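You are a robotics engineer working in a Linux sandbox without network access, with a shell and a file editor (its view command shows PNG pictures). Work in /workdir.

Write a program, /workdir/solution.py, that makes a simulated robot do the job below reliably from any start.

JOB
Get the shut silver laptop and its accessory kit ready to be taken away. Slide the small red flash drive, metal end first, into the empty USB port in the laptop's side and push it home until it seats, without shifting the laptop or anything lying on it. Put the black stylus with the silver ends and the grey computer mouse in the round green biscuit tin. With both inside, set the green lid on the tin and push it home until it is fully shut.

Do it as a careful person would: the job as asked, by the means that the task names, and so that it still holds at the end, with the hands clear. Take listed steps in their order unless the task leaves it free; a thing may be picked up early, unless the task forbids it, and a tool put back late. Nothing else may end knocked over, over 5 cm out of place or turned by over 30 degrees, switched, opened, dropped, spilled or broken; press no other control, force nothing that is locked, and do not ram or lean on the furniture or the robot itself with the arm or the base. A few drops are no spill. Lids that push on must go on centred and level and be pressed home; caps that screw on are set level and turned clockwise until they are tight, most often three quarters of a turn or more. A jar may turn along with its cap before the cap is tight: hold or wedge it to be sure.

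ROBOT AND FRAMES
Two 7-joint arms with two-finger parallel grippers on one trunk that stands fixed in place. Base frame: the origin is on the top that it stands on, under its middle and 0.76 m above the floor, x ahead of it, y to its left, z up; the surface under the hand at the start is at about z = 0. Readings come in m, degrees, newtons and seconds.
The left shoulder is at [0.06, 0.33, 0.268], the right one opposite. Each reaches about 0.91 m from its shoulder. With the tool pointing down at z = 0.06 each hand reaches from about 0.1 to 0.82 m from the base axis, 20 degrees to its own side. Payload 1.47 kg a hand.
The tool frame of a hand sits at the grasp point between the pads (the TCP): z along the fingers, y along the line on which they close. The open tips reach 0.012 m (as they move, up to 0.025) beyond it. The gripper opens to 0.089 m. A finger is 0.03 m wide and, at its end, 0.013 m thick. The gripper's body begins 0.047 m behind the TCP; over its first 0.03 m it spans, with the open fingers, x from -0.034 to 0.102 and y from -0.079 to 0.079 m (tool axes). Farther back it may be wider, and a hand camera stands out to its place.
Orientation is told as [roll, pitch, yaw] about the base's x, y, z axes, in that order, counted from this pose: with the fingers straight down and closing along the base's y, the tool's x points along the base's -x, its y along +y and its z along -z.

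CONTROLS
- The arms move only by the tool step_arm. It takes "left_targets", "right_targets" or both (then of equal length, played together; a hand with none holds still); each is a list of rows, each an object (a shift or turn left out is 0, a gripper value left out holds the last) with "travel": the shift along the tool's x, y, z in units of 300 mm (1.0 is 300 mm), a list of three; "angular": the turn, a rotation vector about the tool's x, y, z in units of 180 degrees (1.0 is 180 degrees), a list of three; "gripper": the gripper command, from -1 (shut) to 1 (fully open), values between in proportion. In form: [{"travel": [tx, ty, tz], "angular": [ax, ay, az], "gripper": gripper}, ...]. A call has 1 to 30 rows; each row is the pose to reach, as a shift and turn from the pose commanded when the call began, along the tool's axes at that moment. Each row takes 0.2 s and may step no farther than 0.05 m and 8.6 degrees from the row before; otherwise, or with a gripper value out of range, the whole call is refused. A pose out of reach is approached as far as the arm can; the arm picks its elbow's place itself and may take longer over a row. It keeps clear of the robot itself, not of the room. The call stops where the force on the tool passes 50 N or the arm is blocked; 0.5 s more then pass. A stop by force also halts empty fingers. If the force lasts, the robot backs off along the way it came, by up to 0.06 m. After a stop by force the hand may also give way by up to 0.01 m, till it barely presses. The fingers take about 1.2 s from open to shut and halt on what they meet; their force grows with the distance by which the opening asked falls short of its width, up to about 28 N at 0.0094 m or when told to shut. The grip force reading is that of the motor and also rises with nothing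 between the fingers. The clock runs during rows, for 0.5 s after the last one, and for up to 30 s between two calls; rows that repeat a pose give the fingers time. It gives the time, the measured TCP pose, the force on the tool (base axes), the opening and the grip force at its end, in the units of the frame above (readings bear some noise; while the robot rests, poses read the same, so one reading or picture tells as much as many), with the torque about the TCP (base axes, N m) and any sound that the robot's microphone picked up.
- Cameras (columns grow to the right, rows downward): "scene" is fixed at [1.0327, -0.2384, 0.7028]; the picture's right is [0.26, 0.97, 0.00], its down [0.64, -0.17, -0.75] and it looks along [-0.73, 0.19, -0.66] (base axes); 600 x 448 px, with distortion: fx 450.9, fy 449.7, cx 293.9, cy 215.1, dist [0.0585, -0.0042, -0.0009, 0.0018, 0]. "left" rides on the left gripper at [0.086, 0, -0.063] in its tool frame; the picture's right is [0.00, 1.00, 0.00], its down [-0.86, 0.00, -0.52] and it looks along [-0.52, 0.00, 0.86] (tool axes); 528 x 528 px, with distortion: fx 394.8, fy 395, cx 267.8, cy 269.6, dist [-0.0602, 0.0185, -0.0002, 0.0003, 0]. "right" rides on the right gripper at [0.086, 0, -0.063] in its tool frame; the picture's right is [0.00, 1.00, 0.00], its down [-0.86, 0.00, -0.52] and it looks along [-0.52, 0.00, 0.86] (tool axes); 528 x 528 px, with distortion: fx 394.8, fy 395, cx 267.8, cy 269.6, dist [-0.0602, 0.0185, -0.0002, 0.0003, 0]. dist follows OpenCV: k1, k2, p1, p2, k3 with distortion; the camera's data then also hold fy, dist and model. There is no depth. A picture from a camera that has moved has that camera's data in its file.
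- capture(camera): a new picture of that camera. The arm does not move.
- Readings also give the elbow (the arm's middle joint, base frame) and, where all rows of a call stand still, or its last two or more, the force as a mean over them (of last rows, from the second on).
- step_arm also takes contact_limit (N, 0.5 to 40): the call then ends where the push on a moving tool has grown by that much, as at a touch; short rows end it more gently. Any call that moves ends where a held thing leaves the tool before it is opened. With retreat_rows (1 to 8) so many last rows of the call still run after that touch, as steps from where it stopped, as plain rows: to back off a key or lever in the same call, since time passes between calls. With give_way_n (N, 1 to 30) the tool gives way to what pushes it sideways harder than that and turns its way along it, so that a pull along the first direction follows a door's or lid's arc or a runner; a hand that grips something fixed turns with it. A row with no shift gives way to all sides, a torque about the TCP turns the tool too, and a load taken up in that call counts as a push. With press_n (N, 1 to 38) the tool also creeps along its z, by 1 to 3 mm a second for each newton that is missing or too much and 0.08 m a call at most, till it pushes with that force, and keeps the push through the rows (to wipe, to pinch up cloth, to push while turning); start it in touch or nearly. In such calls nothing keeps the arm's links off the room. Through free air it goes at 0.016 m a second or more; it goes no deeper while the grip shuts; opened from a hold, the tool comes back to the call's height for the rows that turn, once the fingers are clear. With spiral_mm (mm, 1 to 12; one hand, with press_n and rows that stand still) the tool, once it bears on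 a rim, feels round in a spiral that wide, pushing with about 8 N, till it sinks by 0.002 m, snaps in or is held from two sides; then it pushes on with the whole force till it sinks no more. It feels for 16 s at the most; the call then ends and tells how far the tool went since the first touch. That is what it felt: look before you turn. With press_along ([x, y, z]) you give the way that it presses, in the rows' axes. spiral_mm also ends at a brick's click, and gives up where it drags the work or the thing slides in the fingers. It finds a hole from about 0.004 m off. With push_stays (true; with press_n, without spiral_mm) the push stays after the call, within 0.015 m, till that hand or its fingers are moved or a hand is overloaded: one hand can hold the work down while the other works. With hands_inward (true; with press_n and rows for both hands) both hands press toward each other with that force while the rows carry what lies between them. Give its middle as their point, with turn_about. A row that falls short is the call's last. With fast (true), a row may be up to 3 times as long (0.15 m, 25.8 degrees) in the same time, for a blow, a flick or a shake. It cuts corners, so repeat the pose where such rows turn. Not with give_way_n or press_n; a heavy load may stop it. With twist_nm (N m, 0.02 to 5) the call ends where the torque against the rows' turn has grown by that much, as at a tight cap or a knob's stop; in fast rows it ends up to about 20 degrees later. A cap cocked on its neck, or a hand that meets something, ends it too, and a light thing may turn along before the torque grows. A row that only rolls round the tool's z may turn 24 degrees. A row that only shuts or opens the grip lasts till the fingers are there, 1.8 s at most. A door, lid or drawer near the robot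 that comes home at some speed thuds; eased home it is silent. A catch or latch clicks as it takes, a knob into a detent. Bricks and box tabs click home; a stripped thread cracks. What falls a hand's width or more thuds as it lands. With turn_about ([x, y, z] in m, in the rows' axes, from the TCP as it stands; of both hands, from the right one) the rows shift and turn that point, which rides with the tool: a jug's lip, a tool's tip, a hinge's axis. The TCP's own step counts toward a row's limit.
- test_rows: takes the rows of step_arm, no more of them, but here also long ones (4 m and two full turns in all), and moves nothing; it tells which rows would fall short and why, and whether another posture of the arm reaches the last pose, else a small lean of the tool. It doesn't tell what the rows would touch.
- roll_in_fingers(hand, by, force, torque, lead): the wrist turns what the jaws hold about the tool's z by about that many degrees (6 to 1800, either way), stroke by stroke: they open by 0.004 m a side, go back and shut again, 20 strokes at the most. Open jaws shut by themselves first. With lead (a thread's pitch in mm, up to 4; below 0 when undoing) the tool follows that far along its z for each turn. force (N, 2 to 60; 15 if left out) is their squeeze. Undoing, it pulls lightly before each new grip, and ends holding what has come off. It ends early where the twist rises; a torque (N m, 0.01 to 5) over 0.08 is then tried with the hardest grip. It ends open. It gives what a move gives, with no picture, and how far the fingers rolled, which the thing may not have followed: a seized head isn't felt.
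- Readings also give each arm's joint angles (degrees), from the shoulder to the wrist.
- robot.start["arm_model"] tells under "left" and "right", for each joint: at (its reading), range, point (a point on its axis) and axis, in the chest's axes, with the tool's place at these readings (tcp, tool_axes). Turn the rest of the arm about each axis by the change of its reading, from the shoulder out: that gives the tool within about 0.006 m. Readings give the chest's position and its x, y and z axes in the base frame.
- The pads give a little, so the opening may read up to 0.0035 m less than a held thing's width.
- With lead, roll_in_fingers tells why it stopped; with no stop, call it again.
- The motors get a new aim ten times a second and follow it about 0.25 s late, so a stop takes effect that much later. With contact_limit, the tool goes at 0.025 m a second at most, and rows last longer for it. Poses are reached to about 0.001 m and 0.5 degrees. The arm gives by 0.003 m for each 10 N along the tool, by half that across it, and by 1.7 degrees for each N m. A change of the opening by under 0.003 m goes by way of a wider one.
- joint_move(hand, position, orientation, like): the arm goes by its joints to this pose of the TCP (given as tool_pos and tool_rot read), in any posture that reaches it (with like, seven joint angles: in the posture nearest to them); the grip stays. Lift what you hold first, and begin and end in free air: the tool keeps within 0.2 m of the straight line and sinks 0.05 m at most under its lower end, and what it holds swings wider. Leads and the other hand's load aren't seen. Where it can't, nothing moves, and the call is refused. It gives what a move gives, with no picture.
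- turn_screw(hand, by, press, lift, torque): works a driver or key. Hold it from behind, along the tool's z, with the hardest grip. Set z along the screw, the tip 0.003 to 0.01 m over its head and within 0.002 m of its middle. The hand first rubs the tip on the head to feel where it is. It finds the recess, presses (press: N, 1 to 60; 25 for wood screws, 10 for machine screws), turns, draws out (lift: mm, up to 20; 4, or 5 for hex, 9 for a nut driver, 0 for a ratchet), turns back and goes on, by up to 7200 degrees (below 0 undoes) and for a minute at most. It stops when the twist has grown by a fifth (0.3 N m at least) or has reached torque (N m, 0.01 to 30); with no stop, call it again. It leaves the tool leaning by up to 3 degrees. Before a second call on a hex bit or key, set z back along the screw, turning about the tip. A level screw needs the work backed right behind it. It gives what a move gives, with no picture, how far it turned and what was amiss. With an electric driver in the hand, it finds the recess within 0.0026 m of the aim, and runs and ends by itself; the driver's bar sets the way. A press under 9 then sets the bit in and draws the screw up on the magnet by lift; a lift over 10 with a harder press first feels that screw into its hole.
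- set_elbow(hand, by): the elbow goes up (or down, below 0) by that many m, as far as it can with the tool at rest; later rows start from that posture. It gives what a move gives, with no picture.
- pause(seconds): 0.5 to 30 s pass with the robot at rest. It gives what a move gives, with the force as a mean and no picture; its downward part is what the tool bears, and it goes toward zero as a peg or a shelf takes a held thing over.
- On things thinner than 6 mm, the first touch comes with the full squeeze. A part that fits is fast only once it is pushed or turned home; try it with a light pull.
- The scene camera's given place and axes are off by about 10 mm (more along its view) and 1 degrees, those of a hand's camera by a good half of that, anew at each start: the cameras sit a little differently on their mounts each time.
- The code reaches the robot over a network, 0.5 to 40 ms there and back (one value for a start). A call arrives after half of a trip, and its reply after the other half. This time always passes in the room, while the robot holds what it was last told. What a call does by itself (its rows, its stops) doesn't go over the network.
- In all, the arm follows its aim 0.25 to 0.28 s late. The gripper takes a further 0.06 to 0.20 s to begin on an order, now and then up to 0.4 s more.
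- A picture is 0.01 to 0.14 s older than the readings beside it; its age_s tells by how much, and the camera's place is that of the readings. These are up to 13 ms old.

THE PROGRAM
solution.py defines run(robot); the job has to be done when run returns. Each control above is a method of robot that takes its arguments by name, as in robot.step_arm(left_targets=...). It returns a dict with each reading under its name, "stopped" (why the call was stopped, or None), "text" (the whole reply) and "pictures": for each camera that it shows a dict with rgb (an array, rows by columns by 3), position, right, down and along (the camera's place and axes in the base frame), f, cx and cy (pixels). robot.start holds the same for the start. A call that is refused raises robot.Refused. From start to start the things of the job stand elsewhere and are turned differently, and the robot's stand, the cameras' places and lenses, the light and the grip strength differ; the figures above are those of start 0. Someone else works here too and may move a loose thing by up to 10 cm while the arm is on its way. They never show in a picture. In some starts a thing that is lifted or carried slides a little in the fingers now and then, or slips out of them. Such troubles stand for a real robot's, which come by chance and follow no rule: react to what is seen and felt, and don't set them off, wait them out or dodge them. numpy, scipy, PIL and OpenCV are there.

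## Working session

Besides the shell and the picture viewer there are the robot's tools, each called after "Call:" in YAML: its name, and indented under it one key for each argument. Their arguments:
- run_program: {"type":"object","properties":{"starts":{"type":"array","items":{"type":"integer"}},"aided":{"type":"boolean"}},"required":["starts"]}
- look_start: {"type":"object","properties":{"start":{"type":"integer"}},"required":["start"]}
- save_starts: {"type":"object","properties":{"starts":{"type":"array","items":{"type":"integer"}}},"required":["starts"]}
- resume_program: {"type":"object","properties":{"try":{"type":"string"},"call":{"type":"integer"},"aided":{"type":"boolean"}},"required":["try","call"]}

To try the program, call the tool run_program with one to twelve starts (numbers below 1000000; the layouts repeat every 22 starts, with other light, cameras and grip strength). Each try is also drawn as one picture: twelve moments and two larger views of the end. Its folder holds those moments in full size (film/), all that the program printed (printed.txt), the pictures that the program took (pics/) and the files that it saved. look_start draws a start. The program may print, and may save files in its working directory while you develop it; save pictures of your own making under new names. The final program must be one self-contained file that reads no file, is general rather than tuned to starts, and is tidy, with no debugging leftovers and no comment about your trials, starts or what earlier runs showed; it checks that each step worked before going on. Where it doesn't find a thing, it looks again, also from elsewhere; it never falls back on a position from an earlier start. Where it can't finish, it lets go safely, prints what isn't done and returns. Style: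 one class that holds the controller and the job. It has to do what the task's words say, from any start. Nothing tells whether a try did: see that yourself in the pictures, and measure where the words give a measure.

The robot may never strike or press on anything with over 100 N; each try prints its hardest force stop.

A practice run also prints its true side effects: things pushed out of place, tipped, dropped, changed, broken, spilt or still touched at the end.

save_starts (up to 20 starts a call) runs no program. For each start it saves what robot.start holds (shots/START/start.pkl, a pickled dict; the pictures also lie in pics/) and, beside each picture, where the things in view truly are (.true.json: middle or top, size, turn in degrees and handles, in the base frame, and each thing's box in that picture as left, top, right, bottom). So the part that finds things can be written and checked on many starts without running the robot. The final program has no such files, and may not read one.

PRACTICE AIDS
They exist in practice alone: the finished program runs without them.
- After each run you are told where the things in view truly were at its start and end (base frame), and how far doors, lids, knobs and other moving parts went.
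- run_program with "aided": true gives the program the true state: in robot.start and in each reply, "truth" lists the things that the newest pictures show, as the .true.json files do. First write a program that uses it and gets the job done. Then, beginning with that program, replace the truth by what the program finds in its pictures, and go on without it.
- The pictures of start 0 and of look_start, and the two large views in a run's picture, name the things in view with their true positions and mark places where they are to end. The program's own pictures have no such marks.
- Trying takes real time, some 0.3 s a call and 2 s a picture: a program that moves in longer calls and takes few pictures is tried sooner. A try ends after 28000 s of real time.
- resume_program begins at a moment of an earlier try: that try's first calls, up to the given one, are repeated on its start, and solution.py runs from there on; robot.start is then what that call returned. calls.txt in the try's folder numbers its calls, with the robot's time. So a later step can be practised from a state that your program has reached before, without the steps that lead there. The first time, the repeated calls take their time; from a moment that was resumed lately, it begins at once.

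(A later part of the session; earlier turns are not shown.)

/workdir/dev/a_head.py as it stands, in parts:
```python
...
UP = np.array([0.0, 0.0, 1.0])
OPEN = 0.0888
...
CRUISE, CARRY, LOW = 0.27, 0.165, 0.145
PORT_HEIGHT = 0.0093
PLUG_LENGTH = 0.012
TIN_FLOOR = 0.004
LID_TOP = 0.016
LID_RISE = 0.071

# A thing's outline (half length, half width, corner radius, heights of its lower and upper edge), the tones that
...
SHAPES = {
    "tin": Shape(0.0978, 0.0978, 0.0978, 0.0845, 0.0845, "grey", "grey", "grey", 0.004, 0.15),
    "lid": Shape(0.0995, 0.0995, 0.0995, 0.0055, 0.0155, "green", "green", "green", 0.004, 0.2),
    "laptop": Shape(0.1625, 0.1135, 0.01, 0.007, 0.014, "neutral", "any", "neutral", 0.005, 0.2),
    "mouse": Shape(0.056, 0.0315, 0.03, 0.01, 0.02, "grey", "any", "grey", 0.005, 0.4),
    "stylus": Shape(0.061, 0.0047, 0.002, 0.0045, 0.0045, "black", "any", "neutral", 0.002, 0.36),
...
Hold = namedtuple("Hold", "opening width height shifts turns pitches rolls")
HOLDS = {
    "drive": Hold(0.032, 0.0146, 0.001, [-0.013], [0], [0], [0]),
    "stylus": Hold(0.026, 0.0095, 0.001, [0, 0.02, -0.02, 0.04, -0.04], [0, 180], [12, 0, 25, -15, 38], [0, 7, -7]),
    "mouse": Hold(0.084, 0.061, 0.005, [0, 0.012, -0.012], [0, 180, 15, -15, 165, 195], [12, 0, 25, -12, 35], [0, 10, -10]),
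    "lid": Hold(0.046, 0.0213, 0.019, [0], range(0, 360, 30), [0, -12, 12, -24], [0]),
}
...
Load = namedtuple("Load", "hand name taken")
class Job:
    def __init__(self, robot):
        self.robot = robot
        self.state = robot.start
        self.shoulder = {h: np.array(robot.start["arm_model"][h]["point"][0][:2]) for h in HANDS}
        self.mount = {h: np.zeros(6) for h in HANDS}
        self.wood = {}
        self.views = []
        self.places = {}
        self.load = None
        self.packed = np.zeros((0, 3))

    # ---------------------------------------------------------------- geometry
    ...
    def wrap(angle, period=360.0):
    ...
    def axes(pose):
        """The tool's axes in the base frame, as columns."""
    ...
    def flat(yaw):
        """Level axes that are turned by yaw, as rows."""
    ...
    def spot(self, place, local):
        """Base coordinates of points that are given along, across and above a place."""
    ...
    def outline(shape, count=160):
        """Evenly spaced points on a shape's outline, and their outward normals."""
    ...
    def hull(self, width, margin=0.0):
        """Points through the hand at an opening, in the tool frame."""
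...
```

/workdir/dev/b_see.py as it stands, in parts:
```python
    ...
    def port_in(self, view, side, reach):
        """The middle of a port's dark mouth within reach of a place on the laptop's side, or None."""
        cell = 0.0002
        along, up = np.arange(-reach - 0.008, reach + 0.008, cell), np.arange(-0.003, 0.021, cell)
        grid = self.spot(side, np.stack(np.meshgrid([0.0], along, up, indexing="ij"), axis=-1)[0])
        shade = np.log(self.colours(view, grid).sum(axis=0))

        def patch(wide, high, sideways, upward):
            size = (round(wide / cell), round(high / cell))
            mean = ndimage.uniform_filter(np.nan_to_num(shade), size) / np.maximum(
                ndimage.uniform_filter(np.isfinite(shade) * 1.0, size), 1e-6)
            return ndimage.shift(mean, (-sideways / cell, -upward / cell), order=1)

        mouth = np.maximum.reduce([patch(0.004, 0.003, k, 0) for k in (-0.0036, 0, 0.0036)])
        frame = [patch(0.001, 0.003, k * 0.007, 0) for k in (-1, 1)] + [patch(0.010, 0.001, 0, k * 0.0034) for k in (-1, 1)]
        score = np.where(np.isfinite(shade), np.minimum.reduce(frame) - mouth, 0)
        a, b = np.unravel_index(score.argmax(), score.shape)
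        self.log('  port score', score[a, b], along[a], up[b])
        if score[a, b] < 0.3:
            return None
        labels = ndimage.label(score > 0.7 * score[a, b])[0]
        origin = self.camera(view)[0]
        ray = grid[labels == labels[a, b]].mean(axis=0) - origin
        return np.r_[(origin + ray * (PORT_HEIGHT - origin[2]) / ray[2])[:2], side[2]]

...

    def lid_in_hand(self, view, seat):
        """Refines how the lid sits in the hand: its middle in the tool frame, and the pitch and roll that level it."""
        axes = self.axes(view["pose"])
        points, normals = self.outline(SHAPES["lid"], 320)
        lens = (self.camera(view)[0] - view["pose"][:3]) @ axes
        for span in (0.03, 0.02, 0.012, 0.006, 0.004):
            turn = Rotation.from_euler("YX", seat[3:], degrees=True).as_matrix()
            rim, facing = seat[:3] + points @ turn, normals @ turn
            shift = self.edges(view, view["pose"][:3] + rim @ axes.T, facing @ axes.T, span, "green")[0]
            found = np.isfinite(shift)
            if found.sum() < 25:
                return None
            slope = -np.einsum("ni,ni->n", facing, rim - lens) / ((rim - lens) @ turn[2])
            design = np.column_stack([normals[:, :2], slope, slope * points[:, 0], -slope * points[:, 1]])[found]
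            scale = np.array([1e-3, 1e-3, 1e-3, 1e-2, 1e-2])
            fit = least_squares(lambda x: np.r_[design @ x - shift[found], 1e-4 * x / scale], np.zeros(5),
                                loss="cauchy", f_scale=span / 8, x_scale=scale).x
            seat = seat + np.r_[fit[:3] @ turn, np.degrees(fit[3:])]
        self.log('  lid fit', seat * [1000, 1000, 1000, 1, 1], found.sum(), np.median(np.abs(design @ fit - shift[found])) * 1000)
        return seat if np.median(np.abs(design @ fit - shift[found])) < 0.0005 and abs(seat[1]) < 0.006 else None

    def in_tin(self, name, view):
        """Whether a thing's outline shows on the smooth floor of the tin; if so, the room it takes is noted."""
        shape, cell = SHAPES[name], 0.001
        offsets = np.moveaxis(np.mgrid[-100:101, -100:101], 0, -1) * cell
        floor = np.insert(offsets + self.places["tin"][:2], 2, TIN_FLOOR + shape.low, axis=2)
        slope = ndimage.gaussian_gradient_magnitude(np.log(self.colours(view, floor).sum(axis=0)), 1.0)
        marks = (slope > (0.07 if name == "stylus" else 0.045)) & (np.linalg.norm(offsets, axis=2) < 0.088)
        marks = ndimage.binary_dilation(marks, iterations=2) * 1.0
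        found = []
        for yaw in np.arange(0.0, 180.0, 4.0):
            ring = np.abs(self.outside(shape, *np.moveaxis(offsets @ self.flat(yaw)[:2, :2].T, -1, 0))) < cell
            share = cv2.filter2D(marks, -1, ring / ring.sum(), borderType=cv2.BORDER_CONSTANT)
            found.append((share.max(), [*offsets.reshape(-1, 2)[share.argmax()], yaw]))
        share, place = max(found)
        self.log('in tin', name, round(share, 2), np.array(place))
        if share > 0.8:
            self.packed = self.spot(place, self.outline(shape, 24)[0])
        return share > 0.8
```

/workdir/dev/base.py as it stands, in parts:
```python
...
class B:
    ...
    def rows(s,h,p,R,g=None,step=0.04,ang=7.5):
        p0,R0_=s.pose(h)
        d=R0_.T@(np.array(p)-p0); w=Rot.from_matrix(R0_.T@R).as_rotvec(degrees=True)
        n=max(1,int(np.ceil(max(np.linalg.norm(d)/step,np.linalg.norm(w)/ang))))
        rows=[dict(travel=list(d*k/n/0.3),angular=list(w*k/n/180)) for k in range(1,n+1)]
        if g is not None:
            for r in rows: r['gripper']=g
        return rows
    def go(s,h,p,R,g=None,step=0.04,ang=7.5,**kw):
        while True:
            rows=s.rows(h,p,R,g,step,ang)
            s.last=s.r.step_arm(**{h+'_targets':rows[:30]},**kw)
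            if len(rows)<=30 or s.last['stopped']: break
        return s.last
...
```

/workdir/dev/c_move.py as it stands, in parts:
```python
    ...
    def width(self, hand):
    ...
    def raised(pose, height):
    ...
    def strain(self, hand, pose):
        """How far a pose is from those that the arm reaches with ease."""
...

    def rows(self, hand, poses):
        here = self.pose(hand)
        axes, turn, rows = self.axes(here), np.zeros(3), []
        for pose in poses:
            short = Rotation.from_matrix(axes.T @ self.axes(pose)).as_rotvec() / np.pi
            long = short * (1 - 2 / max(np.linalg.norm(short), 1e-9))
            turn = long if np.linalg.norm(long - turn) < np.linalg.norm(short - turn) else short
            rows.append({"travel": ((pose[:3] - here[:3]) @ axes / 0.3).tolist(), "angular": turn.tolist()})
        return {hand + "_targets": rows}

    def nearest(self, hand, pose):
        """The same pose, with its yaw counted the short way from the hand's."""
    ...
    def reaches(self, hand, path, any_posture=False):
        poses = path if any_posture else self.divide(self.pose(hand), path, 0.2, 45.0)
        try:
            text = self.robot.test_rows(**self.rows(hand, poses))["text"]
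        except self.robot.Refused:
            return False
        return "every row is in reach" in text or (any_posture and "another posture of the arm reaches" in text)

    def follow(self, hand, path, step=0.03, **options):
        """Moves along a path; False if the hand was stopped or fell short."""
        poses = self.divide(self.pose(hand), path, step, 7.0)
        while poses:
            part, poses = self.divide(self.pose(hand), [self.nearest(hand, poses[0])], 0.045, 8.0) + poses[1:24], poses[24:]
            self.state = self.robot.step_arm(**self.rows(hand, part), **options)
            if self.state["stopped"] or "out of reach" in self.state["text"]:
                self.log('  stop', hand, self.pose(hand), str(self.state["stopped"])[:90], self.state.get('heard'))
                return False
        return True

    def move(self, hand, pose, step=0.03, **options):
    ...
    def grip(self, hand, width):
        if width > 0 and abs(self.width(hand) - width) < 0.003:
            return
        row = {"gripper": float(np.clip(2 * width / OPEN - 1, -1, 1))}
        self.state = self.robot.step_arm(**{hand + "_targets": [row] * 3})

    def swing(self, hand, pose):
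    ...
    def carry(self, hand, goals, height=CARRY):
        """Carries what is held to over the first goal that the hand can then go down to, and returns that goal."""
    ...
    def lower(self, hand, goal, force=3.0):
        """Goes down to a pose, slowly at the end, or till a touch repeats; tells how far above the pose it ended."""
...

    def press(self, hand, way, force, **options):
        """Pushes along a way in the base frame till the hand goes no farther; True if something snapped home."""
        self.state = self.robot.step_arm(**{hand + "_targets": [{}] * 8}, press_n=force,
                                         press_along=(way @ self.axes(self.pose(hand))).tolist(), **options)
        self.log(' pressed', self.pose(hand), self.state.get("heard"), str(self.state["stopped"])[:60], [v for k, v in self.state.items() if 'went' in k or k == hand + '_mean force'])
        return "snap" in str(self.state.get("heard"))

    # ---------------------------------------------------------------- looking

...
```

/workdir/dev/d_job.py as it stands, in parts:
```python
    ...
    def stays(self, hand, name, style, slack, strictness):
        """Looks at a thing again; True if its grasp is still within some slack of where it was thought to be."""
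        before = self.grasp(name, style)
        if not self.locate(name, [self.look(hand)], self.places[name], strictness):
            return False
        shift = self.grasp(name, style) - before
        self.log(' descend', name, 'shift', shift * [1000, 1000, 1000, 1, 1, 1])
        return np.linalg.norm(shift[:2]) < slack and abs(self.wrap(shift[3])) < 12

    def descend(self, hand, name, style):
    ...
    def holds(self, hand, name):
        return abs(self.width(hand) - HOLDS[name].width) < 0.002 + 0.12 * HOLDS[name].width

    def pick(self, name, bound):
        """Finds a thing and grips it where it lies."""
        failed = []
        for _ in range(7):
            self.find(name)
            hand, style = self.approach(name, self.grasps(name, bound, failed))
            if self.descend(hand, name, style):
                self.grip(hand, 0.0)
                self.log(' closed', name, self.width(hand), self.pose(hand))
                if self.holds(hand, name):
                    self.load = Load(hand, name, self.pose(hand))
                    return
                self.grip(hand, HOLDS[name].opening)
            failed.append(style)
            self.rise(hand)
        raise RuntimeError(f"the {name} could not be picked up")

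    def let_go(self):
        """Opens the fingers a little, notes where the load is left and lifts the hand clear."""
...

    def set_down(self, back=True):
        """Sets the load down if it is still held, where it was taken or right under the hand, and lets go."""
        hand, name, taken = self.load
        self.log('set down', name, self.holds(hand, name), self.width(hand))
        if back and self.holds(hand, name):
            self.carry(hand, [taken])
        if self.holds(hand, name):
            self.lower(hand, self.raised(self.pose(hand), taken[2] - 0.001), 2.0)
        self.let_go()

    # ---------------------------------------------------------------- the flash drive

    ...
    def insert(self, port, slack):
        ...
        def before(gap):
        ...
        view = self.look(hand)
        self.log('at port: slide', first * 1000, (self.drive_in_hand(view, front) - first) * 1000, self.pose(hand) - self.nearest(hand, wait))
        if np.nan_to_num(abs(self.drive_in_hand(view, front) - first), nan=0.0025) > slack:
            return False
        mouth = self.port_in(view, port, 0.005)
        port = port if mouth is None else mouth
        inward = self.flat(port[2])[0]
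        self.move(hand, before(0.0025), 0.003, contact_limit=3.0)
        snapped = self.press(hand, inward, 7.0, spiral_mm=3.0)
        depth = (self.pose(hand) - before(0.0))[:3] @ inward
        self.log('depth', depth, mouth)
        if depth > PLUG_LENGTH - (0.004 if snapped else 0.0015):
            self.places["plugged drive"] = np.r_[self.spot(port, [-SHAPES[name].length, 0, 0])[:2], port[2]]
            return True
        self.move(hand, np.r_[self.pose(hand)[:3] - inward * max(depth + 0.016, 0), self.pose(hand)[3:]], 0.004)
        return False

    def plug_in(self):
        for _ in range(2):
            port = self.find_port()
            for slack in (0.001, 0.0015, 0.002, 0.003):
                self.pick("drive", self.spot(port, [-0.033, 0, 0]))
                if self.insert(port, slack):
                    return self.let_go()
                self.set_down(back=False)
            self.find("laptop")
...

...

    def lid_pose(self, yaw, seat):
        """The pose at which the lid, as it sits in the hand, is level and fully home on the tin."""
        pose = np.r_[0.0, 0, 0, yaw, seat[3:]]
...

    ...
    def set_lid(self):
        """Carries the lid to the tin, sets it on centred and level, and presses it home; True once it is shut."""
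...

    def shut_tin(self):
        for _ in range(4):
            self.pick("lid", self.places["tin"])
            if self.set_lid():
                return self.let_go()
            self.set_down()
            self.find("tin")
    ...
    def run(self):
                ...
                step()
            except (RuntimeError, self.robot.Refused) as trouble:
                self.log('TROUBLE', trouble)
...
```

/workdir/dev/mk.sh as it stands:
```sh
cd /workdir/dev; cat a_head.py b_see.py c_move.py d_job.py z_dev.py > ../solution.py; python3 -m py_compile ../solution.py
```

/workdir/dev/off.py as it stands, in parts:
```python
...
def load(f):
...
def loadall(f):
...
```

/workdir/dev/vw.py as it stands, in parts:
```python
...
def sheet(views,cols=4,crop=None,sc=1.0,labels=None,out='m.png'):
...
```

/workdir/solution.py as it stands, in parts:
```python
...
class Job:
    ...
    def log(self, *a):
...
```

```bash
cd /workdir && cat dev/truth.py; python3 - <<'E'
import json,glob,numpy as np
for s in range(22):
    T={}
    for f in glob.glob(f'shots/{s}/pics/*.true.json'):
        d=json.load(open(f))
        for t in (d if isinstance(d,list) else d.get('things',d)):
            if 'centre' in t: T.setdefault(t['name'],{})[tuple(t['centre'])]=t
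    out=[]
    for n in ('lid','biscuit tin','computer mouse','flash drive','stylus'):
        for c,t in T.get(n,{}).items():
            d=min(np.hypot(c[0]-.06,c[1]-y) for y in (.33,-.33))
            out.append(f"{n[:5]} ({c[0]:.2f},{c[1]:.2f}) c{d:.3f} p{np.hypot(*c[:2]):.2f}" if n!='stylus' else f"sty c{d:.2f}")
    print(s,' | '.join(out))
E
```

```text
import json
def truth(s):
    T={}
    for c in ['scene','left','right']:
        for t in json.load(open(f'/workdir/shots/{s}/pics/000_{c}.true.json'))['things']:
            if t['name']=='stylus' and t['yaw']==-82: continue
            T.setdefault(t['name'],t)
    return T
0 lid (0.28,0.21) c0.251 p0.35 | biscu (0.29,-0.08) c0.340 p0.30 | compu (0.08,-0.16) c0.171 p0.18 | flash (0.49,-0.22) c0.440 p0.53 | sty c0.55
1 biscu (0.19,-0.12) c0.244 p0.23 | compu (0.17,-0.53) c0.224 p0.55 | sty c0.41 | sty c0.35
2 lid (0.28,0.41) c0.234 p0.50 | biscu (0.28,0.08) c0.332 p0.29 | compu (0.09,-0.17) c0.157 p0.20 | flash (0.49,-0.02) c0.527 p0.49 | sty c0.41 | sty c0.20
3 lid (0.28,0.41) c0.234 p0.50 | biscu (0.24,-0.01) c0.362 p0.24 | compu (0.15,-0.20) c0.165 p0.25 | flash (0.49,-0.02) c0.527 p0.49 | sty c0.57
4 biscu (0.21,-0.01) c0.354 p0.21 | compu (0.46,-0.28) c0.398 p0.53 | flash (0.49,-0.12) c0.475 p0.50 | sty c0.43
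5 lid (0.28,0.31) c0.221 p0.42 | biscu (0.30,0.01) c0.397 p0.30 | compu (0.37,-0.19) c0.343 p0.42 | flash (0.49,-0.12) c0.475 p0.50 | sty c0.16 | sty c0.22
6 biscu (0.28,0.16) c0.275 p0.32 | compu (0.17,-0.22) c0.153 p0.28 | flash (0.49,0.08) c0.494 p0.49 | sty c0.61
7 biscu (0.24,0.08) c0.310 p0.25 | compu (0.03,-0.20) c0.128 p0.21 | flash (0.44,-0.07) c0.457 p0.44 | sty c0.50
8 lid (0.28,0.26) c0.231 p0.38 | biscu (0.21,0.02) c0.346 p0.21 | compu (0.20,-0.26) c0.157 p0.32 | flash (0.49,-0.17) c0.455 p0.51 | sty c0.59 | sty c0.24
9 biscu (0.20,0.06) c0.305 p0.21 | compu (0.07,-0.19) c0.137 p0.21 | flash (0.44,-0.12) c0.431 p0.45 | sty c0.53
10 lid (0.28,0.31) c0.221 p0.42 | biscu (0.18,-0.00) c0.350 p0.18 | compu (0.07,-0.19) c0.142 p0.20 | flash (0.49,-0.12) c0.475 p0.50 | sty c0.36 | sty c0.22
11 biscu (0.26,0.18) c0.249 p0.31 | compu (0.10,-0.18) c0.160 p0.20 | flash (0.49,0.08) c0.494 p0.49 | sty c0.50
12 biscu (0.21,-0.15) c0.232 p0.26 | compu (0.11,-0.52) c0.194 p0.53 | flash (0.49,-0.32) c0.426 p0.58 | sty c0.26 | sty c0.35
13 lid (0.28,0.51) c0.284 p0.58 | biscu (0.31,0.21) c0.275 p0.37 | compu (0.15,-0.21) c0.154 p0.26 | flash (0.49,0.08) c0.494 p0.49 | sty c0.33
14 biscu (0.23,-0.03) c0.345 p0.23 | compu (0.14,-0.20) c0.151 p0.25 | sty c0.33
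15 biscu (0.19,0.05) c0.314 p0.20 | compu (0.07,-0.17) c0.164 p0.18 | flash (0.44,-0.17) c0.409 p0.47 | sty c0.17
16 lid (0.28,0.31) c0.221 p0.42 | biscu (0.25,0.04) c0.351 p0.26 | compu (0.30,-0.16) c0.296 p0.34 | flash (0.49,-0.12) c0.475 p0.50 | sty c0.17
17 biscu (0.17,0.01) c0.342 p0.17 | compu (0.06,-0.19) c0.144 p0.19 | flash (0.44,0.03) c0.481 p0.44 | sty c0.52
18 lid (0.28,0.31) c0.221 p0.42 | biscu (0.23,0.08) c0.301 p0.24 | compu (0.11,-0.14) c0.193 p0.18 | flash (0.49,-0.12) c0.475 p0.50 | sty c0.49 | sty c0.22
19 lid (0.28,0.31) c0.221 p0.42 | biscu (0.23,0.06) c0.316 p0.23 | compu (0.18,-0.17) c0.197 p0.25 | flash (0.49,-0.12) c0.475 p0.50 | sty c0.33
20 lid (0.28,0.31) c0.221 p0.42 | biscu (0.16,0.02) c0.323 p0.16 | compu (0.46,-0.25) c0.408 p0.52 | flash (0.49,-0.12) c0.475 p0.50 | sty c0.17
21 lid (0.28,0.41) c0.234 p0.50 | biscu (0.23,0.10) c0.286 p0.26 | compu (0.04,-0.14) c0.188 p0.15 | flash (0.49,-0.02) c0.527 p0.49 | sty c0.40
```

```bash
cd /workdir && cat dev/vw.py; grep -h 'closed' runs/01[5-8]*/log.txt | awk '{print $3, $4}' | sort | uniq -c | awk '{printf "%s %s x%s; ", $2,$3,$1}'; echo; tail -5 runs/018_start73/log.txt | cut -c1-200; grep -h 'locate plugged' runs/01[78]*/log.txt | cut -c1-150; grep -h 'locate shut' runs/01[78]*/log.txt | cut -c1-150
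```

```text
import sys,cv2,numpy as np
from off import *
def sheet(views,cols=4,crop=None,sc=1.0,labels=None,out='m.png'):
    ims=[]
    for k,v in enumerate(views):
        im=v['rgb'][...,::-1].copy() if isinstance(v,dict) else v
        if crop: im=im[crop[1]:crop[3],crop[0]:crop[2]]
        im=cv2.resize(im,None,fx=sc,fy=sc,interpolation=cv2.INTER_AREA if sc<1 else cv2.INTER_CUBIC)
        cv2.putText(im,str(labels[k] if labels else k),(4,16),0,0.5,(0,255,255),1); ims.append(im)
    while len(ims)%cols: ims.append(np.zeros_like(ims[0]))
    cv2.imwrite(out,np.vstack([np.hstack(ims[i:i+cols]) for i in range(0,len(ims),cols)]))
drive 0.0146 x1; drive 0.0147 x1; drive 0.0148 x3; drive 0.0149 x1; drive 0.015 x8; drive 0.0151 x7; drive 0.0152 x6; drive 0.0153 x4; drive 0.0154 x3; drive 0.0156 x1; lid 0.0201 x1; lid 0.0207 x3; lid 0.0208 x2; lid 0.0209 x1; lid 0.021 x2; lid 0.0211 x2; lid 0.0212 x1; lid 0.0213 x2; lid 0.0214 x1; mouse 0.0626 x1; mouse 0.0627 x3; mouse 0.0628 x1; mouse 0.0629 x2; mouse 0.063 x3; mouse 0.0631 x2; mouse 0.0632 x2; mouse 0.0633 x2; mouse 0.0635 x1; stylus 0.0065 x1; stylus 0.009 x3; stylus 0.0091 x2; stylus 0.0092 x2; stylus 0.0093 x1; stylus 0.0094 x2; stylus 0.0095 x1; stylus 0.0096 x3; stylus 0.0097 x1; stylus 0.0127 x1; 
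[322] lid pressed -0.000583649935063893
[335]   locate shut lid True [ 0.2354  0.0775 -0.    ] 0.89/1.00 0.62/1.00
[335] review shut lid [-3.7606 -0.6179  0.0001]
[346]   locate plugged drive True [ 0.6043  0.0255 94.4357] 0.58/0.93 0.62/0.53
[346] TROUBLE the plugged drive is not seen in its place
[362]   locate plugged drive True [ 0.6542 -0.1266 94.7764] 0.60/0.49 0.62/0.98
[371]   locate plugged drive True [ 0.6545 -0.2248 94.806 ] 0.55/0.47 0.62/0.88
[438]   locate plugged drive True [ 0.6543  0.0751 94.2956] 0.59/0.93 0.62/0.93
[421]   locate plugged drive True [ 0.6544 -0.0247 94.4325] 0.59/0.98 0.62/0.98
[346]   locate plugged drive True [ 0.6043  0.0255 94.4357] 0.58/0.93 0.62/0.53
[383]   locate plugged drive True [ 0.6037 -0.0239 94.7432] 0.56/0.99 0.62/0.99
[352]   locate plugged drive True [ 0.6538  0.1745 94.5746] 0.60/0.92 0.62/0.91
[354]   locate shut lid True [ 0.2893 -0.083   0.0001] 0.91/1.00 0.62/1.00
[363]   locate shut lid True [ 0.1917 -0.1243  0.0001] 0.89/1.00 0.62/1.00
[428]   locate shut lid True [0.276  0.0824 0.    ] 0.90/1.00 0.62/1.00
[413]   locate shut lid True [ 0.2079 -0.0075 -0.    ] 0.95/1.00 0.62/1.00
[335]   locate shut lid True [ 0.2354  0.0775 -0.    ] 0.89/1.00 0.62/1.00
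[379]   locate shut lid True [0.2009 0.0606 0.    ] 0.88/1.00 0.62/1.00
[343]   locate shut lid True [0.3045 0.2082 0.0001] 0.89/1.00 0.62/1.00
```

```bash
cd /workdir && grep -v locate runs/018_start73/log.txt | head -30 | cut -c1-200; grep -n -A8 'def review' runs/018_start73/solution.py; grep -h 'review plugged' runs/018*/log.txt;  grep -h -B3 'stylus 0.0127' runs/01[5-8]*/log.txt | cut -c1-200
```

```text
[93]   port score 1.4677350521087646 -0.08809999999999935 0.008800000000000006
[93] port [ 0.6014  0.0452 94.8852]
[108] approach drive left (-0.013, 0, 0, 0) (np.float64(0.19), np.float64(0.0), np.float64(0.047)) [  44.   11.    4.   96.   -1.   73. -131.]
[111]  descend drive shift [ 2.0355 -0.7402  0.      0.1669  0.      0.    ]
[119]  descend drive shift [-1.3941  0.0776 -0.      0.0055  0.      0.    ]
[121]  closed drive 0.015 [ 0.4185 -0.0707  0.0269 -0.1    -0.3     0.3   ]
[135] at port: slide 0.4146007468681435 -0.4744428000378787 [-0.0013 -0.0014 -0.0014 -0.0852  0.1    -0.2   ]
[135]   port score 0.320850133895874 0.001200000000000036 0.0026000000000000025
[144]  pressed [ 0.6049  0.0148  0.0322 94.8     1.      0.4   ] snap stopped in row 8 (left hand): it sank and bears again, or is [[0.73, -4.81, 0.45], [0.0024, 0.0125, -0.0014]]
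[144] depth 0.022649664000158894 [ 0.6011  0.0351 94.8852]
[160] approach stylus right (0, 0, 12, 0) (np.float64(0.0), np.float64(0.0), np.float64(0.171)) [ 21.  -1.   5. 113. -12.  64.  70.]
[162]  descend stylus shift [-4.2364  2.3487  0.      0.4474  0.      0.    ]
[171]  descend stylus shift [ 2.7428 -2.0676 -0.     -0.4295  0.      0.    ]
[173]  closed stylus 0.0096 [  0.5133  -0.1475   0.0286 141.3     12.3      0.3   ]
[173] berth stylus 0.0 (np.float64(-0.5992230032910095), array([  0.2417,   0.1088,   0.0363, 186.3   ,  12.3   ,  12.    ]))
[188]  lowered 0.0012233408803312626 0.0094
[199] in tin stylus 1.0 [0.01  0.036 8.   ]
[214]   swing refused left [  0.0199  -0.1986   0.27   158.1394  12.       0.    ]
[216] approach mouse left (0, 0, 25, 0) (np.float64(0.55), np.float64(2.7), np.float64(0.176)) [ 88.   8.  16. 105. -29.  67.  93.]
[219]  descend mouse shift [ 0.3734  0.1867  0.     -1.4982  0.      0.    ]
[227]  descend mouse shift [-3.0687 -2.7857  0.      8.3322  0.      0.    ]
[229]  closed mouse 0.0629 [  0.0295  -0.2018   0.029  156.7     24.9     -0.1   ]
[229] berth mouse 0.23 (np.float64(1.2354659757449844), array([  0.2667,   0.0588,   0.033 , 171.7   ,  24.9   ,  -0.1   ]))
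[244]   stop left [  0.2663   0.0607   0.0332 171.7     24.9     -0.2   ] stopped in row 7 (left hand): the force on the tool changed by as much as was asked; the c None
[244]  lowered 0.0001999999999999988 0.0629
[257] in tin mouse 0.93 [  0.028  -0.019 176.   ]
[257]   swing refused right [  0.2194   0.3141   0.3    256.1025  24.       0.    ]
[257]   swing refused right [  0.2518   0.3175   0.3    296.1025  24.       0.    ]
[257]   swing refused right [  0.1923   0.3322   0.3    216.1025  24.       0.    ]
[274] approach lid left (0, 180, -12, 0) (np.float64(0.3), np.float64(0.0), np.float64(0.124)) [ -8. -52.   0. 148.  -2.  95.  -7.]
927:    def review(self):
928-        """Looks from above at the lid and the drive, which must have stayed where they were put."""
929-        for name in ("shut lid", "plugged drive"):
930-            place = self.places[name]
931-            if not self.inspect(name) or np.linalg.norm(self.places[name][:2] - place[:2]) > 0.01:
932-                raise RuntimeError(f"the {name} is not seen in its place")
933-            self.log('review', name, (self.places[name] - place) * [1000, 1000, 1])
934-
935-    def run(self):
[362] review plugged drive [ 1.044  -0.6263 -0.2014]
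[371] review plugged drive [ 0.8358 -1.2519 -0.1935]
[438] review plugged drive [-0.039  -0.187  -0.6221]
[421] review plugged drive [-0.2032 -0.0412 -0.5868]
[383] review plugged drive [ 0.2832 -0.0303 -0.1993]
[352] review plugged drive [-0.3621 -0.5511 -0.3472]
[332]   stop right [  0.348   -0.0395   0.0292 -88.4     38.1      0.2   ] stopped in row 6 (right hand): the force on the tool changed by as much as was asked; the  None 
[332]   locate stylus True [ 0.3465 -0.0038 92.3855] 0.87/0.88 0.62/0.88
[332]  descend stylus True shift [ 0.4478 -0.6054 -0.      0.4671  0.      0.    ]
[335]  closed stylus 0.0127 [  0.348   -0.0396   0.0293 -88.4     38.1      0.2   ]
```

```bash
cd /workdir && for d in runs/01[5678]*; do echo -n "$(basename $d): "; grep -e 'port score' -e depth $d/log.txt | sed 's/\(\.[0-9]\{4\}\)[0-9]*/\1/g; s/^\[[0-9]*\] *//; s/port score/S/; s/depth \([0-9.-]*\).*/D \1/' | tr '\n' '|'; echo; done
```

```text
015_start22: 
015_start25: 
015_start26: 
015_start29: 
015_start34: 
015_start35: 
015_start39: 
015_start42: 
016_start0: S 0.1268 -0.0452 0.0034|S 1.4732 -0.0894 0.0100|S 1.3960 0.0006 0.0090|
017_start45: S 1.6093 -0.0868 0.0098|S 0.0 -0.0005 0.0006|S 0.0 0.0002 -0.003|S 0.0 0.0012 0.0002|S 0.0 0.0008 -0.0026|S 0.0 -0.0001 0.0004|
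017_start46: S 1.5156 -0.0884 0.0094|S 1.2500 -0.0003 0.0084|S 1.2277 0.0004 0.0090|
017_start48: S 1.5736 -0.0886 0.0076|S 1.4554 0.0002 0.0088|S 1.5169 -0.0001 0.0088|S 1.5002 3.2959e-17 0.0086|
017_start51: S 1.6096 -0.0894 0.0084|S 1.0341 0.0002 0.0088|S 0.8757 -0.0001 0.0104|
017_start53: S 1.6524 -0.0894 0.0080|S 0.2044 0.0042 0.0012|S 0.1534 0.0040 0.0030|S 1.2049 -0.0003 0.0100|S 1.3654 -0.0005 0.0092|S 1.3103 -0.0005 0.0100|S 0.1830 0.0008 0.0094|
017_start57: S 1.5722 -0.0878 0.0100|S 0.1800 -0.0021 0.0040|
017_start61: S 1.5305 -0.0886 0.0090|S 1.2424 0.0002 0.0090|
017_start64: S 1.3808 -0.0886 0.0082|S 0.7618 -0.0007 0.0084|S 1.0856 3.2959e-17 0.0088|
018_start66: S 1.7984 -0.0892 0.0082|S 0.1311 -0.0023 0.0036|D 0.0111|
018_start67: S 1.4226 -0.0882 0.0094|S 1.3270 0.0002 0.0094|D 0.0111|
018_start68: S 1.7380 -0.0872 0.0090|S 1.2801 -0.0005 0.0082|D 0.0115|
018_start70: S 1.6857 -0.0890 0.0080|S 1.5189 0.0004 0.0086|D 0.0105|
018_start73: S 1.4677 -0.0880 0.0088|S 0.3208 0.0012 0.0026|D 0.0226|
018_start75: S 1.9602 -0.0892 0.0102|S 1.3873 0.0004 0.0086|D 0.0115|
018_start79: S 1.5654 -0.0890 0.0094|S 1.0138 -0.0003 0.0092|D 0.0115|
018_start83: S 1.6247 -0.0874 0.0102|S 1.3827 0.0006 0.0088|D 0.0110|grep: runs/015_start22/log.txt: No such file or directory
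grep: runs/015_start25/log.txt: No such file or directory
grep: runs/015_start26/log.txt: No such file or directory
grep: runs/015_start29/log.txt: No such file or directory
grep: runs/015_start34/log.txt: No such file or directory
grep: runs/015_start35/log.txt: No such file or directory
grep: runs/015_start39/log.txt: No such file or directory
grep: runs/015_start42/log.txt: No such file or directory
```

```bash
cd /workdir/dev && cat off.py && python3 - <<'E'
from vw import *
ims=[];lab=[]
for r in ('018_start66','018_start73','018_start67','018_start79'):
    j=loadall(f'../runs/{r}/all.pkl')
    vs=[v for v in j.views if 0.01<v['width']<0.017 and v['pose'][2]>0.029]
    ims.append(vs[0]); lab.append(r+vs[0]['hand'])
sheet(ims,4,(180,130,360,330),1.8,lab)
E
```

```text
import pickle,glob,sys,re,time,types,numpy as np,cv2
np.set_printoptions(precision=2,suppress=True,linewidth=190)
sys.path.insert(0,'/workdir/dev')
src=''.join(open(f).read() for f in sorted(glob.glob('/workdir/dev/[a-h]_*.py')))
exec(compile(src,'sol','exec'))
Job.log=lambda self,*a: print(*a) if getattr(self,'verbose',0) else None
def load(f):
    d=pickle.load(open(f,'rb')); x,T=pickle.load(open(f.replace('survey','cal'),'rb'))
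    j=Job(types.SimpleNamespace(start=d['start'])); j.views=d['views'][2:]
    j.mount=dict(zip(HANDS,x.reshape(2,6)))
    for h in HANDS:
        allp=np.concatenate([v['rgb'][::4,::4].reshape(-1,3) for v in j.views if v['hand']==h]); hsv=cv2.cvtColor(allp[None],cv2.COLOR_RGB2HSV)[0]
        j.wood[h]=np.median(allp[(hsv[:,1]>130)&(hsv[:,0]<25)&(hsv[:,2]>40)],0)+3
    P={}
    for n,k,o in (('tin','biscuit tin',0),('lid','lid',0),('laptop','laptop',0),('mouse','computer mouse',90),('stylus','stylus',0),('drive','flash drive',90)):
        P[n]=np.r_[T[k]['centre'][:2],T[k]['yaw']+o]
    P['drive'][0]-=0.006
    return j,P
def loadall(f):
    d=pickle.load(open(f,'rb')); j=Job(types.SimpleNamespace(start=d['start']))
    j.views,j.mount,j.wood,j.places=d['views'],d['mount'],d['wood'],d['places']
    return j
```

View /workdir/dev/m.png

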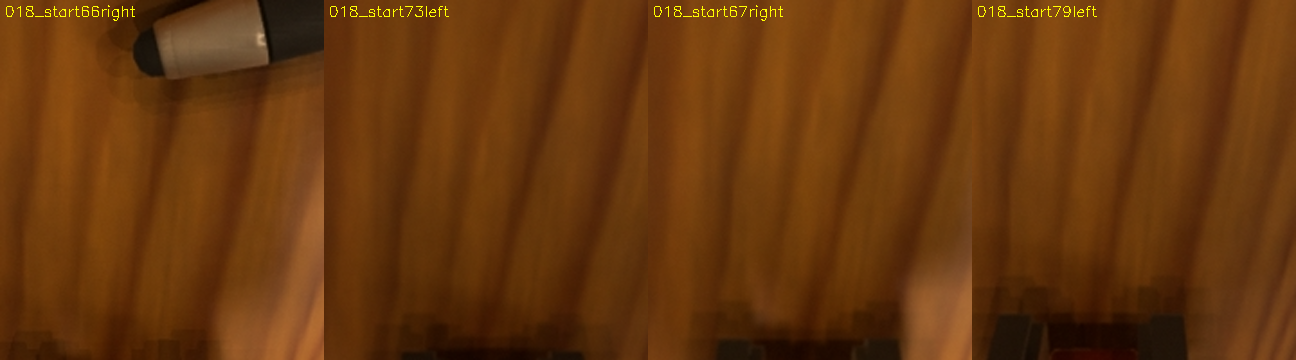

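```bash
cd /workdir/dev && python3 - <<'E'
from vw import *
ims=[];lab=[]
for r in ('018_start66','018_start73','018_start67','018_start79'):
    j=loadall(f'../runs/{r}/all.pkl')
    vs=[v for v in j.views if 0.013<v['width']<0.017]
    ims.append(vs[-1]); lab.append(r+vs[-1]['hand']); print([v['pose'][2] for v in vs])
sheet(ims,4,(180,170,360,400),1.7,lab)
E
```

```text
[np.float64(0.0268), np.float64(0.0316), np.float64(0.0252), np.float64(0.0304)]
[np.float64(0.0269), np.float64(0.0313)]
[np.float64(0.0278), np.float64(0.0327), np.float64(0.0258), np.float64(0.0315)]
[np.float64(0.0281), np.float64(0.032)]
```

View /workdir/dev/m.png

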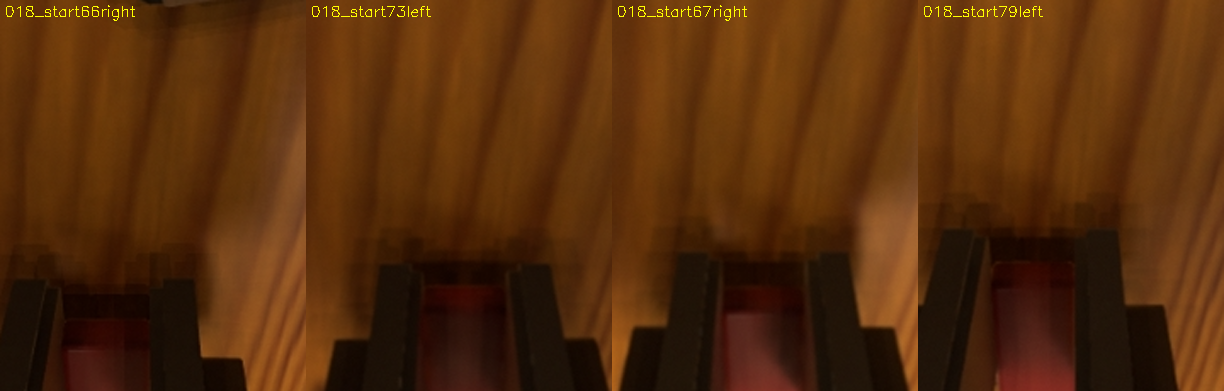

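```bash
cd /workdir/dev && python3 - <<'E'
from vw import *
ims=[];lab=[]
for r in ('018_start66','018_start73','018_start67','018_start79'):
    j=loadall(f'../runs/{r}/all.pkl')
    vs=[v for v in j.views if 0.013<v['width']<0.017]
    ims.append(vs[-1]); lab.append(r+vs[-1]['hand'])
sheet(ims,4,(180,340,360,528),1.7,lab)
E
```

```text
(no output)
```

View /workdir/dev/m.png

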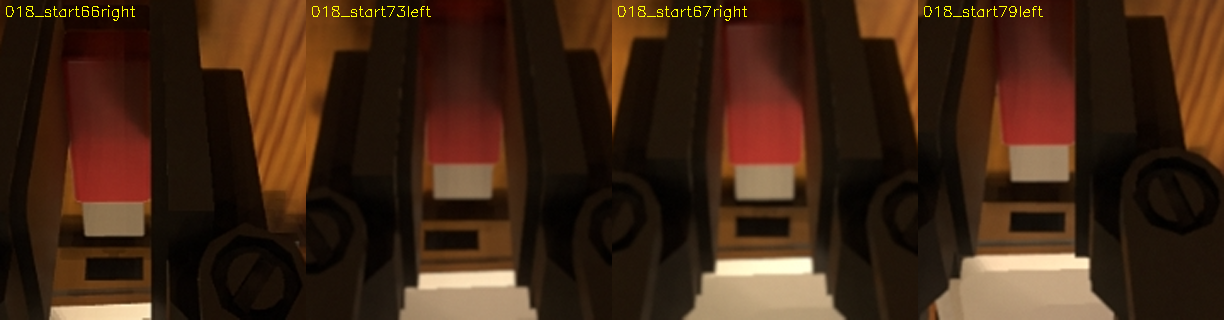

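```bash
cd /workdir/dev && mkdir -p old/v18 && cp a_head.py b_see.py c_move.py d_job.py old/v18/ && python3 - <<'E'
import re
def sub(f, a, b):
    s = open(f).read()
    assert s.count(a) == 1, (f, a, s.count(a))
    open(f, 'w').write(s.replace(a, b))
def cut(f, a, b, new=''):
    s = open(f).read()
    i = s.index(a); k = s.index(b, i)
    open(f, 'w').write(s[:i] + new + s[k:])

sub('a_head.py', 'LID_TOP = 0.016\nLID_RISE = 0.071\n', 'LID_TOP = 0.017\nLID_RISE = 0.071\nCOLUMN_RADIUS = 0.095\n')
sub('a_head.py', '"stylus": Hold(0.026, 0.0095, 0.001, [0, 0.02, -0.02, 0.04, -0.04]', '"stylus": Hold(0.026, 0.0095, 0.001, [0, 0.018, -0.018, 0.034, -0.034]')
sub('a_head.py', 'Hold(0.032, 0.0146,', 'Hold(0.032, 0.015,')
sub('a_head.py', 'Hold(0.084, 0.061,', 'Hold(0.084, 0.062,')
sub('a_head.py', 'Hold(0.046, 0.0213,', 'Hold(0.046, 0.021,')
sub('a_head.py', '        self.load = None\n', '        self.load = None\n        self.snapped = False\n')

cut('b_see.py', '    def lid_in_hand', '    def in_tin')
sub('b_see.py', '''        score = np.where(np.isfinite(shade), np.minimum.reduce(frame) - mouth, 0)
''', '''        score = np.where(np.isfinite(shade) & (np.abs(up - PORT_HEIGHT) < 0.004), np.minimum.reduce(frame) - mouth, 0)
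''')
sub('b_see.py', 'if score[a, b] < 0.3:', 'if score[a, b] < 0.5:')

cut('c_move.py', '    def rows(self', '        here = self.pose(hand)\n        axes, turn', '    def rows(self, hand, poses):\n')
sub('c_move.py', '''        return {hand + "_targets": rows}
''', '''        return rows

    def step(self, hand, rows, **options):
        self.state = self.robot.step_arm(**{hand + "_targets": rows}, **options)
        self.snapped |= "snap" in str(self.state.get("heard"))
''')
sub('c_move.py', 'self.robot.test_rows(**self.rows(hand, poses))["text"]', 'self.robot.test_rows(**{hand + "_targets": self.rows(hand, poses)})["text"]')
sub('c_move.py', 'self.state = self.robot.step_arm(**self.rows(hand, part), **options)', 'self.step(hand, self.rows(hand, part), **options)')
sub('c_move.py', '''        if width > 0 and abs(self.width(hand) - width) < 0.003:
            return
        row = {"gripper": float(np.clip(2 * width / OPEN - 1, -1, 1))}
        self.state = self.robot.step_arm(**{hand + "_targets": [row] * 3})
''', '''        if width == 0 or abs(self.width(hand) - width) > 0.003:
            self.step(hand, [{"gripper": float(np.clip(2 * width / OPEN - 1, -1, 1))}] * 3)
''')
cut('c_move.py', '    def press(self', '    # ---------------------------------------------------------------- looking', '''    def press(self, hand, way, force, **options):
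        """Pushes along a way in the base frame till the hand goes no farther."""
        self.step(hand, [{}] * 8, press_n=force, press_along=(way @ self.axes(self.pose(hand))).tolist(), **options)
        self.log(' pressed', self.pose(hand), self.state.get("heard"), str(self.state["stopped"])[30:80], [v for k, v in self.state.items() if 'went' in k or k == hand + '_mean force'])

''')

f = 'd_job.py'
sub(f, '''        return np.linalg.norm(shift[:2]) < slack and abs(self.wrap(shift[3])) < 12
''', '''        along, across, _ = self.flat(before[3]) @ shift[:3]
        return np.hypot(along * (0.5 if name == "stylus" else 1), across) < slack and abs(self.wrap(shift[3])) < 12
''')
sub(f, '< 0.002 + 0.12 * HOLDS[name].width\n', '''< 0.001 + 0.12 * HOLDS[name].width

    def take_up(self, hand, name):
        """Takes a gripped thing as the load, and draws it clear of the arms' columns, which widen above the desk."""
        taken = self.pose(hand)
        for column in self.shoulder.values():
            place = self.places[name]
            rim = self.spot(place, self.outline(SHAPES[name])[0])[:, :2]
            lack = COLUMN_RADIUS - np.linalg.norm(rim - column, axis=1).min()
            if lack > 0:
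                shift = (place[:2] - column) * lack / np.linalg.norm(place[:2] - column)
                self.log('draw clear', shift)
                self.move(hand, self.raised(taken, taken[2] + 0.008))
                self.move(hand, taken + [*shift, 0.014, 0, 0, 0], contact_limit=5.0)
                self.places[name] = place + [*(self.pose(hand) - taken)[:2], 0]
                taken = self.raised(self.pose(hand), taken[2])
        self.load = Load(hand, name, taken)
''')
sub(f, '''                    self.load = Load(hand, name, self.pose(hand))
                    return
''', '''                    return self.take_up(hand, name)
''')
cut(f, '    def set_down', '    # ---------------------------------------------------------------- the flash', '''    def set_down(self, here=False):
        """Sets the load down if it is still held, on the bare desk here or else where it was taken, and lets go."""
        hand, name, taken = self.load
        self.log('set down', name, self.holds(hand, name), self.width(hand))

        def landed():
            return not self.holds(hand, name) or self.lower(hand, self.raised(self.pose(hand), taken[2] - 0.001), 2.0) < 0.006

        if not (here and landed()) and self.holds(hand, name):
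            self.carry(hand, [taken])
            landed()
        self.let_go()

''')
sub(f, '''        snapped = self.press(hand, inward, 7.0, spiral_mm=3.0)
''', '''        self.snapped = False
        self.press(hand, inward, 7.0, spiral_mm=4.0 if mouth is None else 3.0)
''')
sub(f, 'if depth > PLUG_LENGTH - (0.004 if snapped else 0.0015):', 'if abs(depth - PLUG_LENGTH) < (0.005 if self.snapped else 0.001):')
sub(f, 'self.set_down(back=False)', 'self.set_down(here=True)')
cut(f, '    def lid_pose', '    def shut_tin', '''    def seat_lid(self):
        """Carries the lid to the tin, feels it over the rim and pushes it down by its knob; True once it is down."""
        hand, name, taken = self.load
        middle = ([*self.places[name][:2], 0] - taken[:3]) @ self.axes(taken) * [1, 0, 1]
        goals = [taken + [0, 0, 0, turn, 0, 0] for turn in range(-180, 180, 15)]
        for goal in goals:
            goal[:3] = [*self.places["tin"][:2], LID_RISE] - self.axes(goal) @ middle
        goals.sort(key=lambda goal: self.strain(hand, goal) + abs(goal[3] - taken[3]) / 300)
        goal = self.carry(hand, goals, CARRY + 0.01)
        self.snapped = False
        for spiral in (4.0, 6.0, 8.0, 10.0):
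            if goal is None or not self.holds(hand, name):
                return False
            self.move(hand, self.raised(goal, self.pose(hand)[2] + 0.008))
            on_rim = self.lower(hand, self.raised(goal, goal[2] + 0.006)) > 0.003
            self.log('lid lowered', self.pose(hand) - self.nearest(hand, goal), self.snapped)
            self.press(hand, -UP, 14.0, **({"spiral_mm": spiral} if on_rim else {}))
            self.log('lid pushed', self.pose(hand) - self.nearest(hand, goal), self.snapped)
            if self.snapped:
                return True
            if self.pose(hand)[2] < goal[2] + 0.005:
                goal[:2] = self.pose(hand)[:2]
        return self.pose(hand)[2] < goal[2] + 0.005

    def press_home(self, hand):
        """Presses the lid with the tips of the open fingers, whose height then tells whether it is fully shut."""
        self.grip(hand, HOLDS["lid"].opening)
        pose = self.pose(hand)
        home = self.raised(pose, LID_RISE + LID_TOP - (self.hull(self.width(hand)) @ self.axes(pose)[2]).min())
        if self.lower(hand, home) < 0.005:
            self.log('lid felt', self.pose(hand)[2] - home[2])
            self.press(hand, -UP, 16.0)
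        self.log('lid pressed', self.pose(hand)[2] - home[2])
        if self.pose(hand)[2] - home[2] < (0.003 if self.snapped else 0.001):
            return True
        self.move(hand, self.raised(self.pose(hand), self.pose(hand)[2] + 0.003))
        self.grip(hand, 0.0)
        return False

''')
sub(f, '''            if self.set_lid():
                return self.let_go()
''', '''            if self.seat_lid() and self.press_home(self.load.hand):
                self.places["shut lid"] = self.places["tin"]
                return self.let_go()
''')
sub(f, 'except (RuntimeError, self.robot.Refused) as trouble', 'except (RuntimeError, ValueError, self.robot.Refused) as trouble')
E
sh mk.sh && cd .. && python3 -c "import solution" && (python3 -m pyflakes solution.py 2>/dev/null; true)
```

```text
(no output)
```

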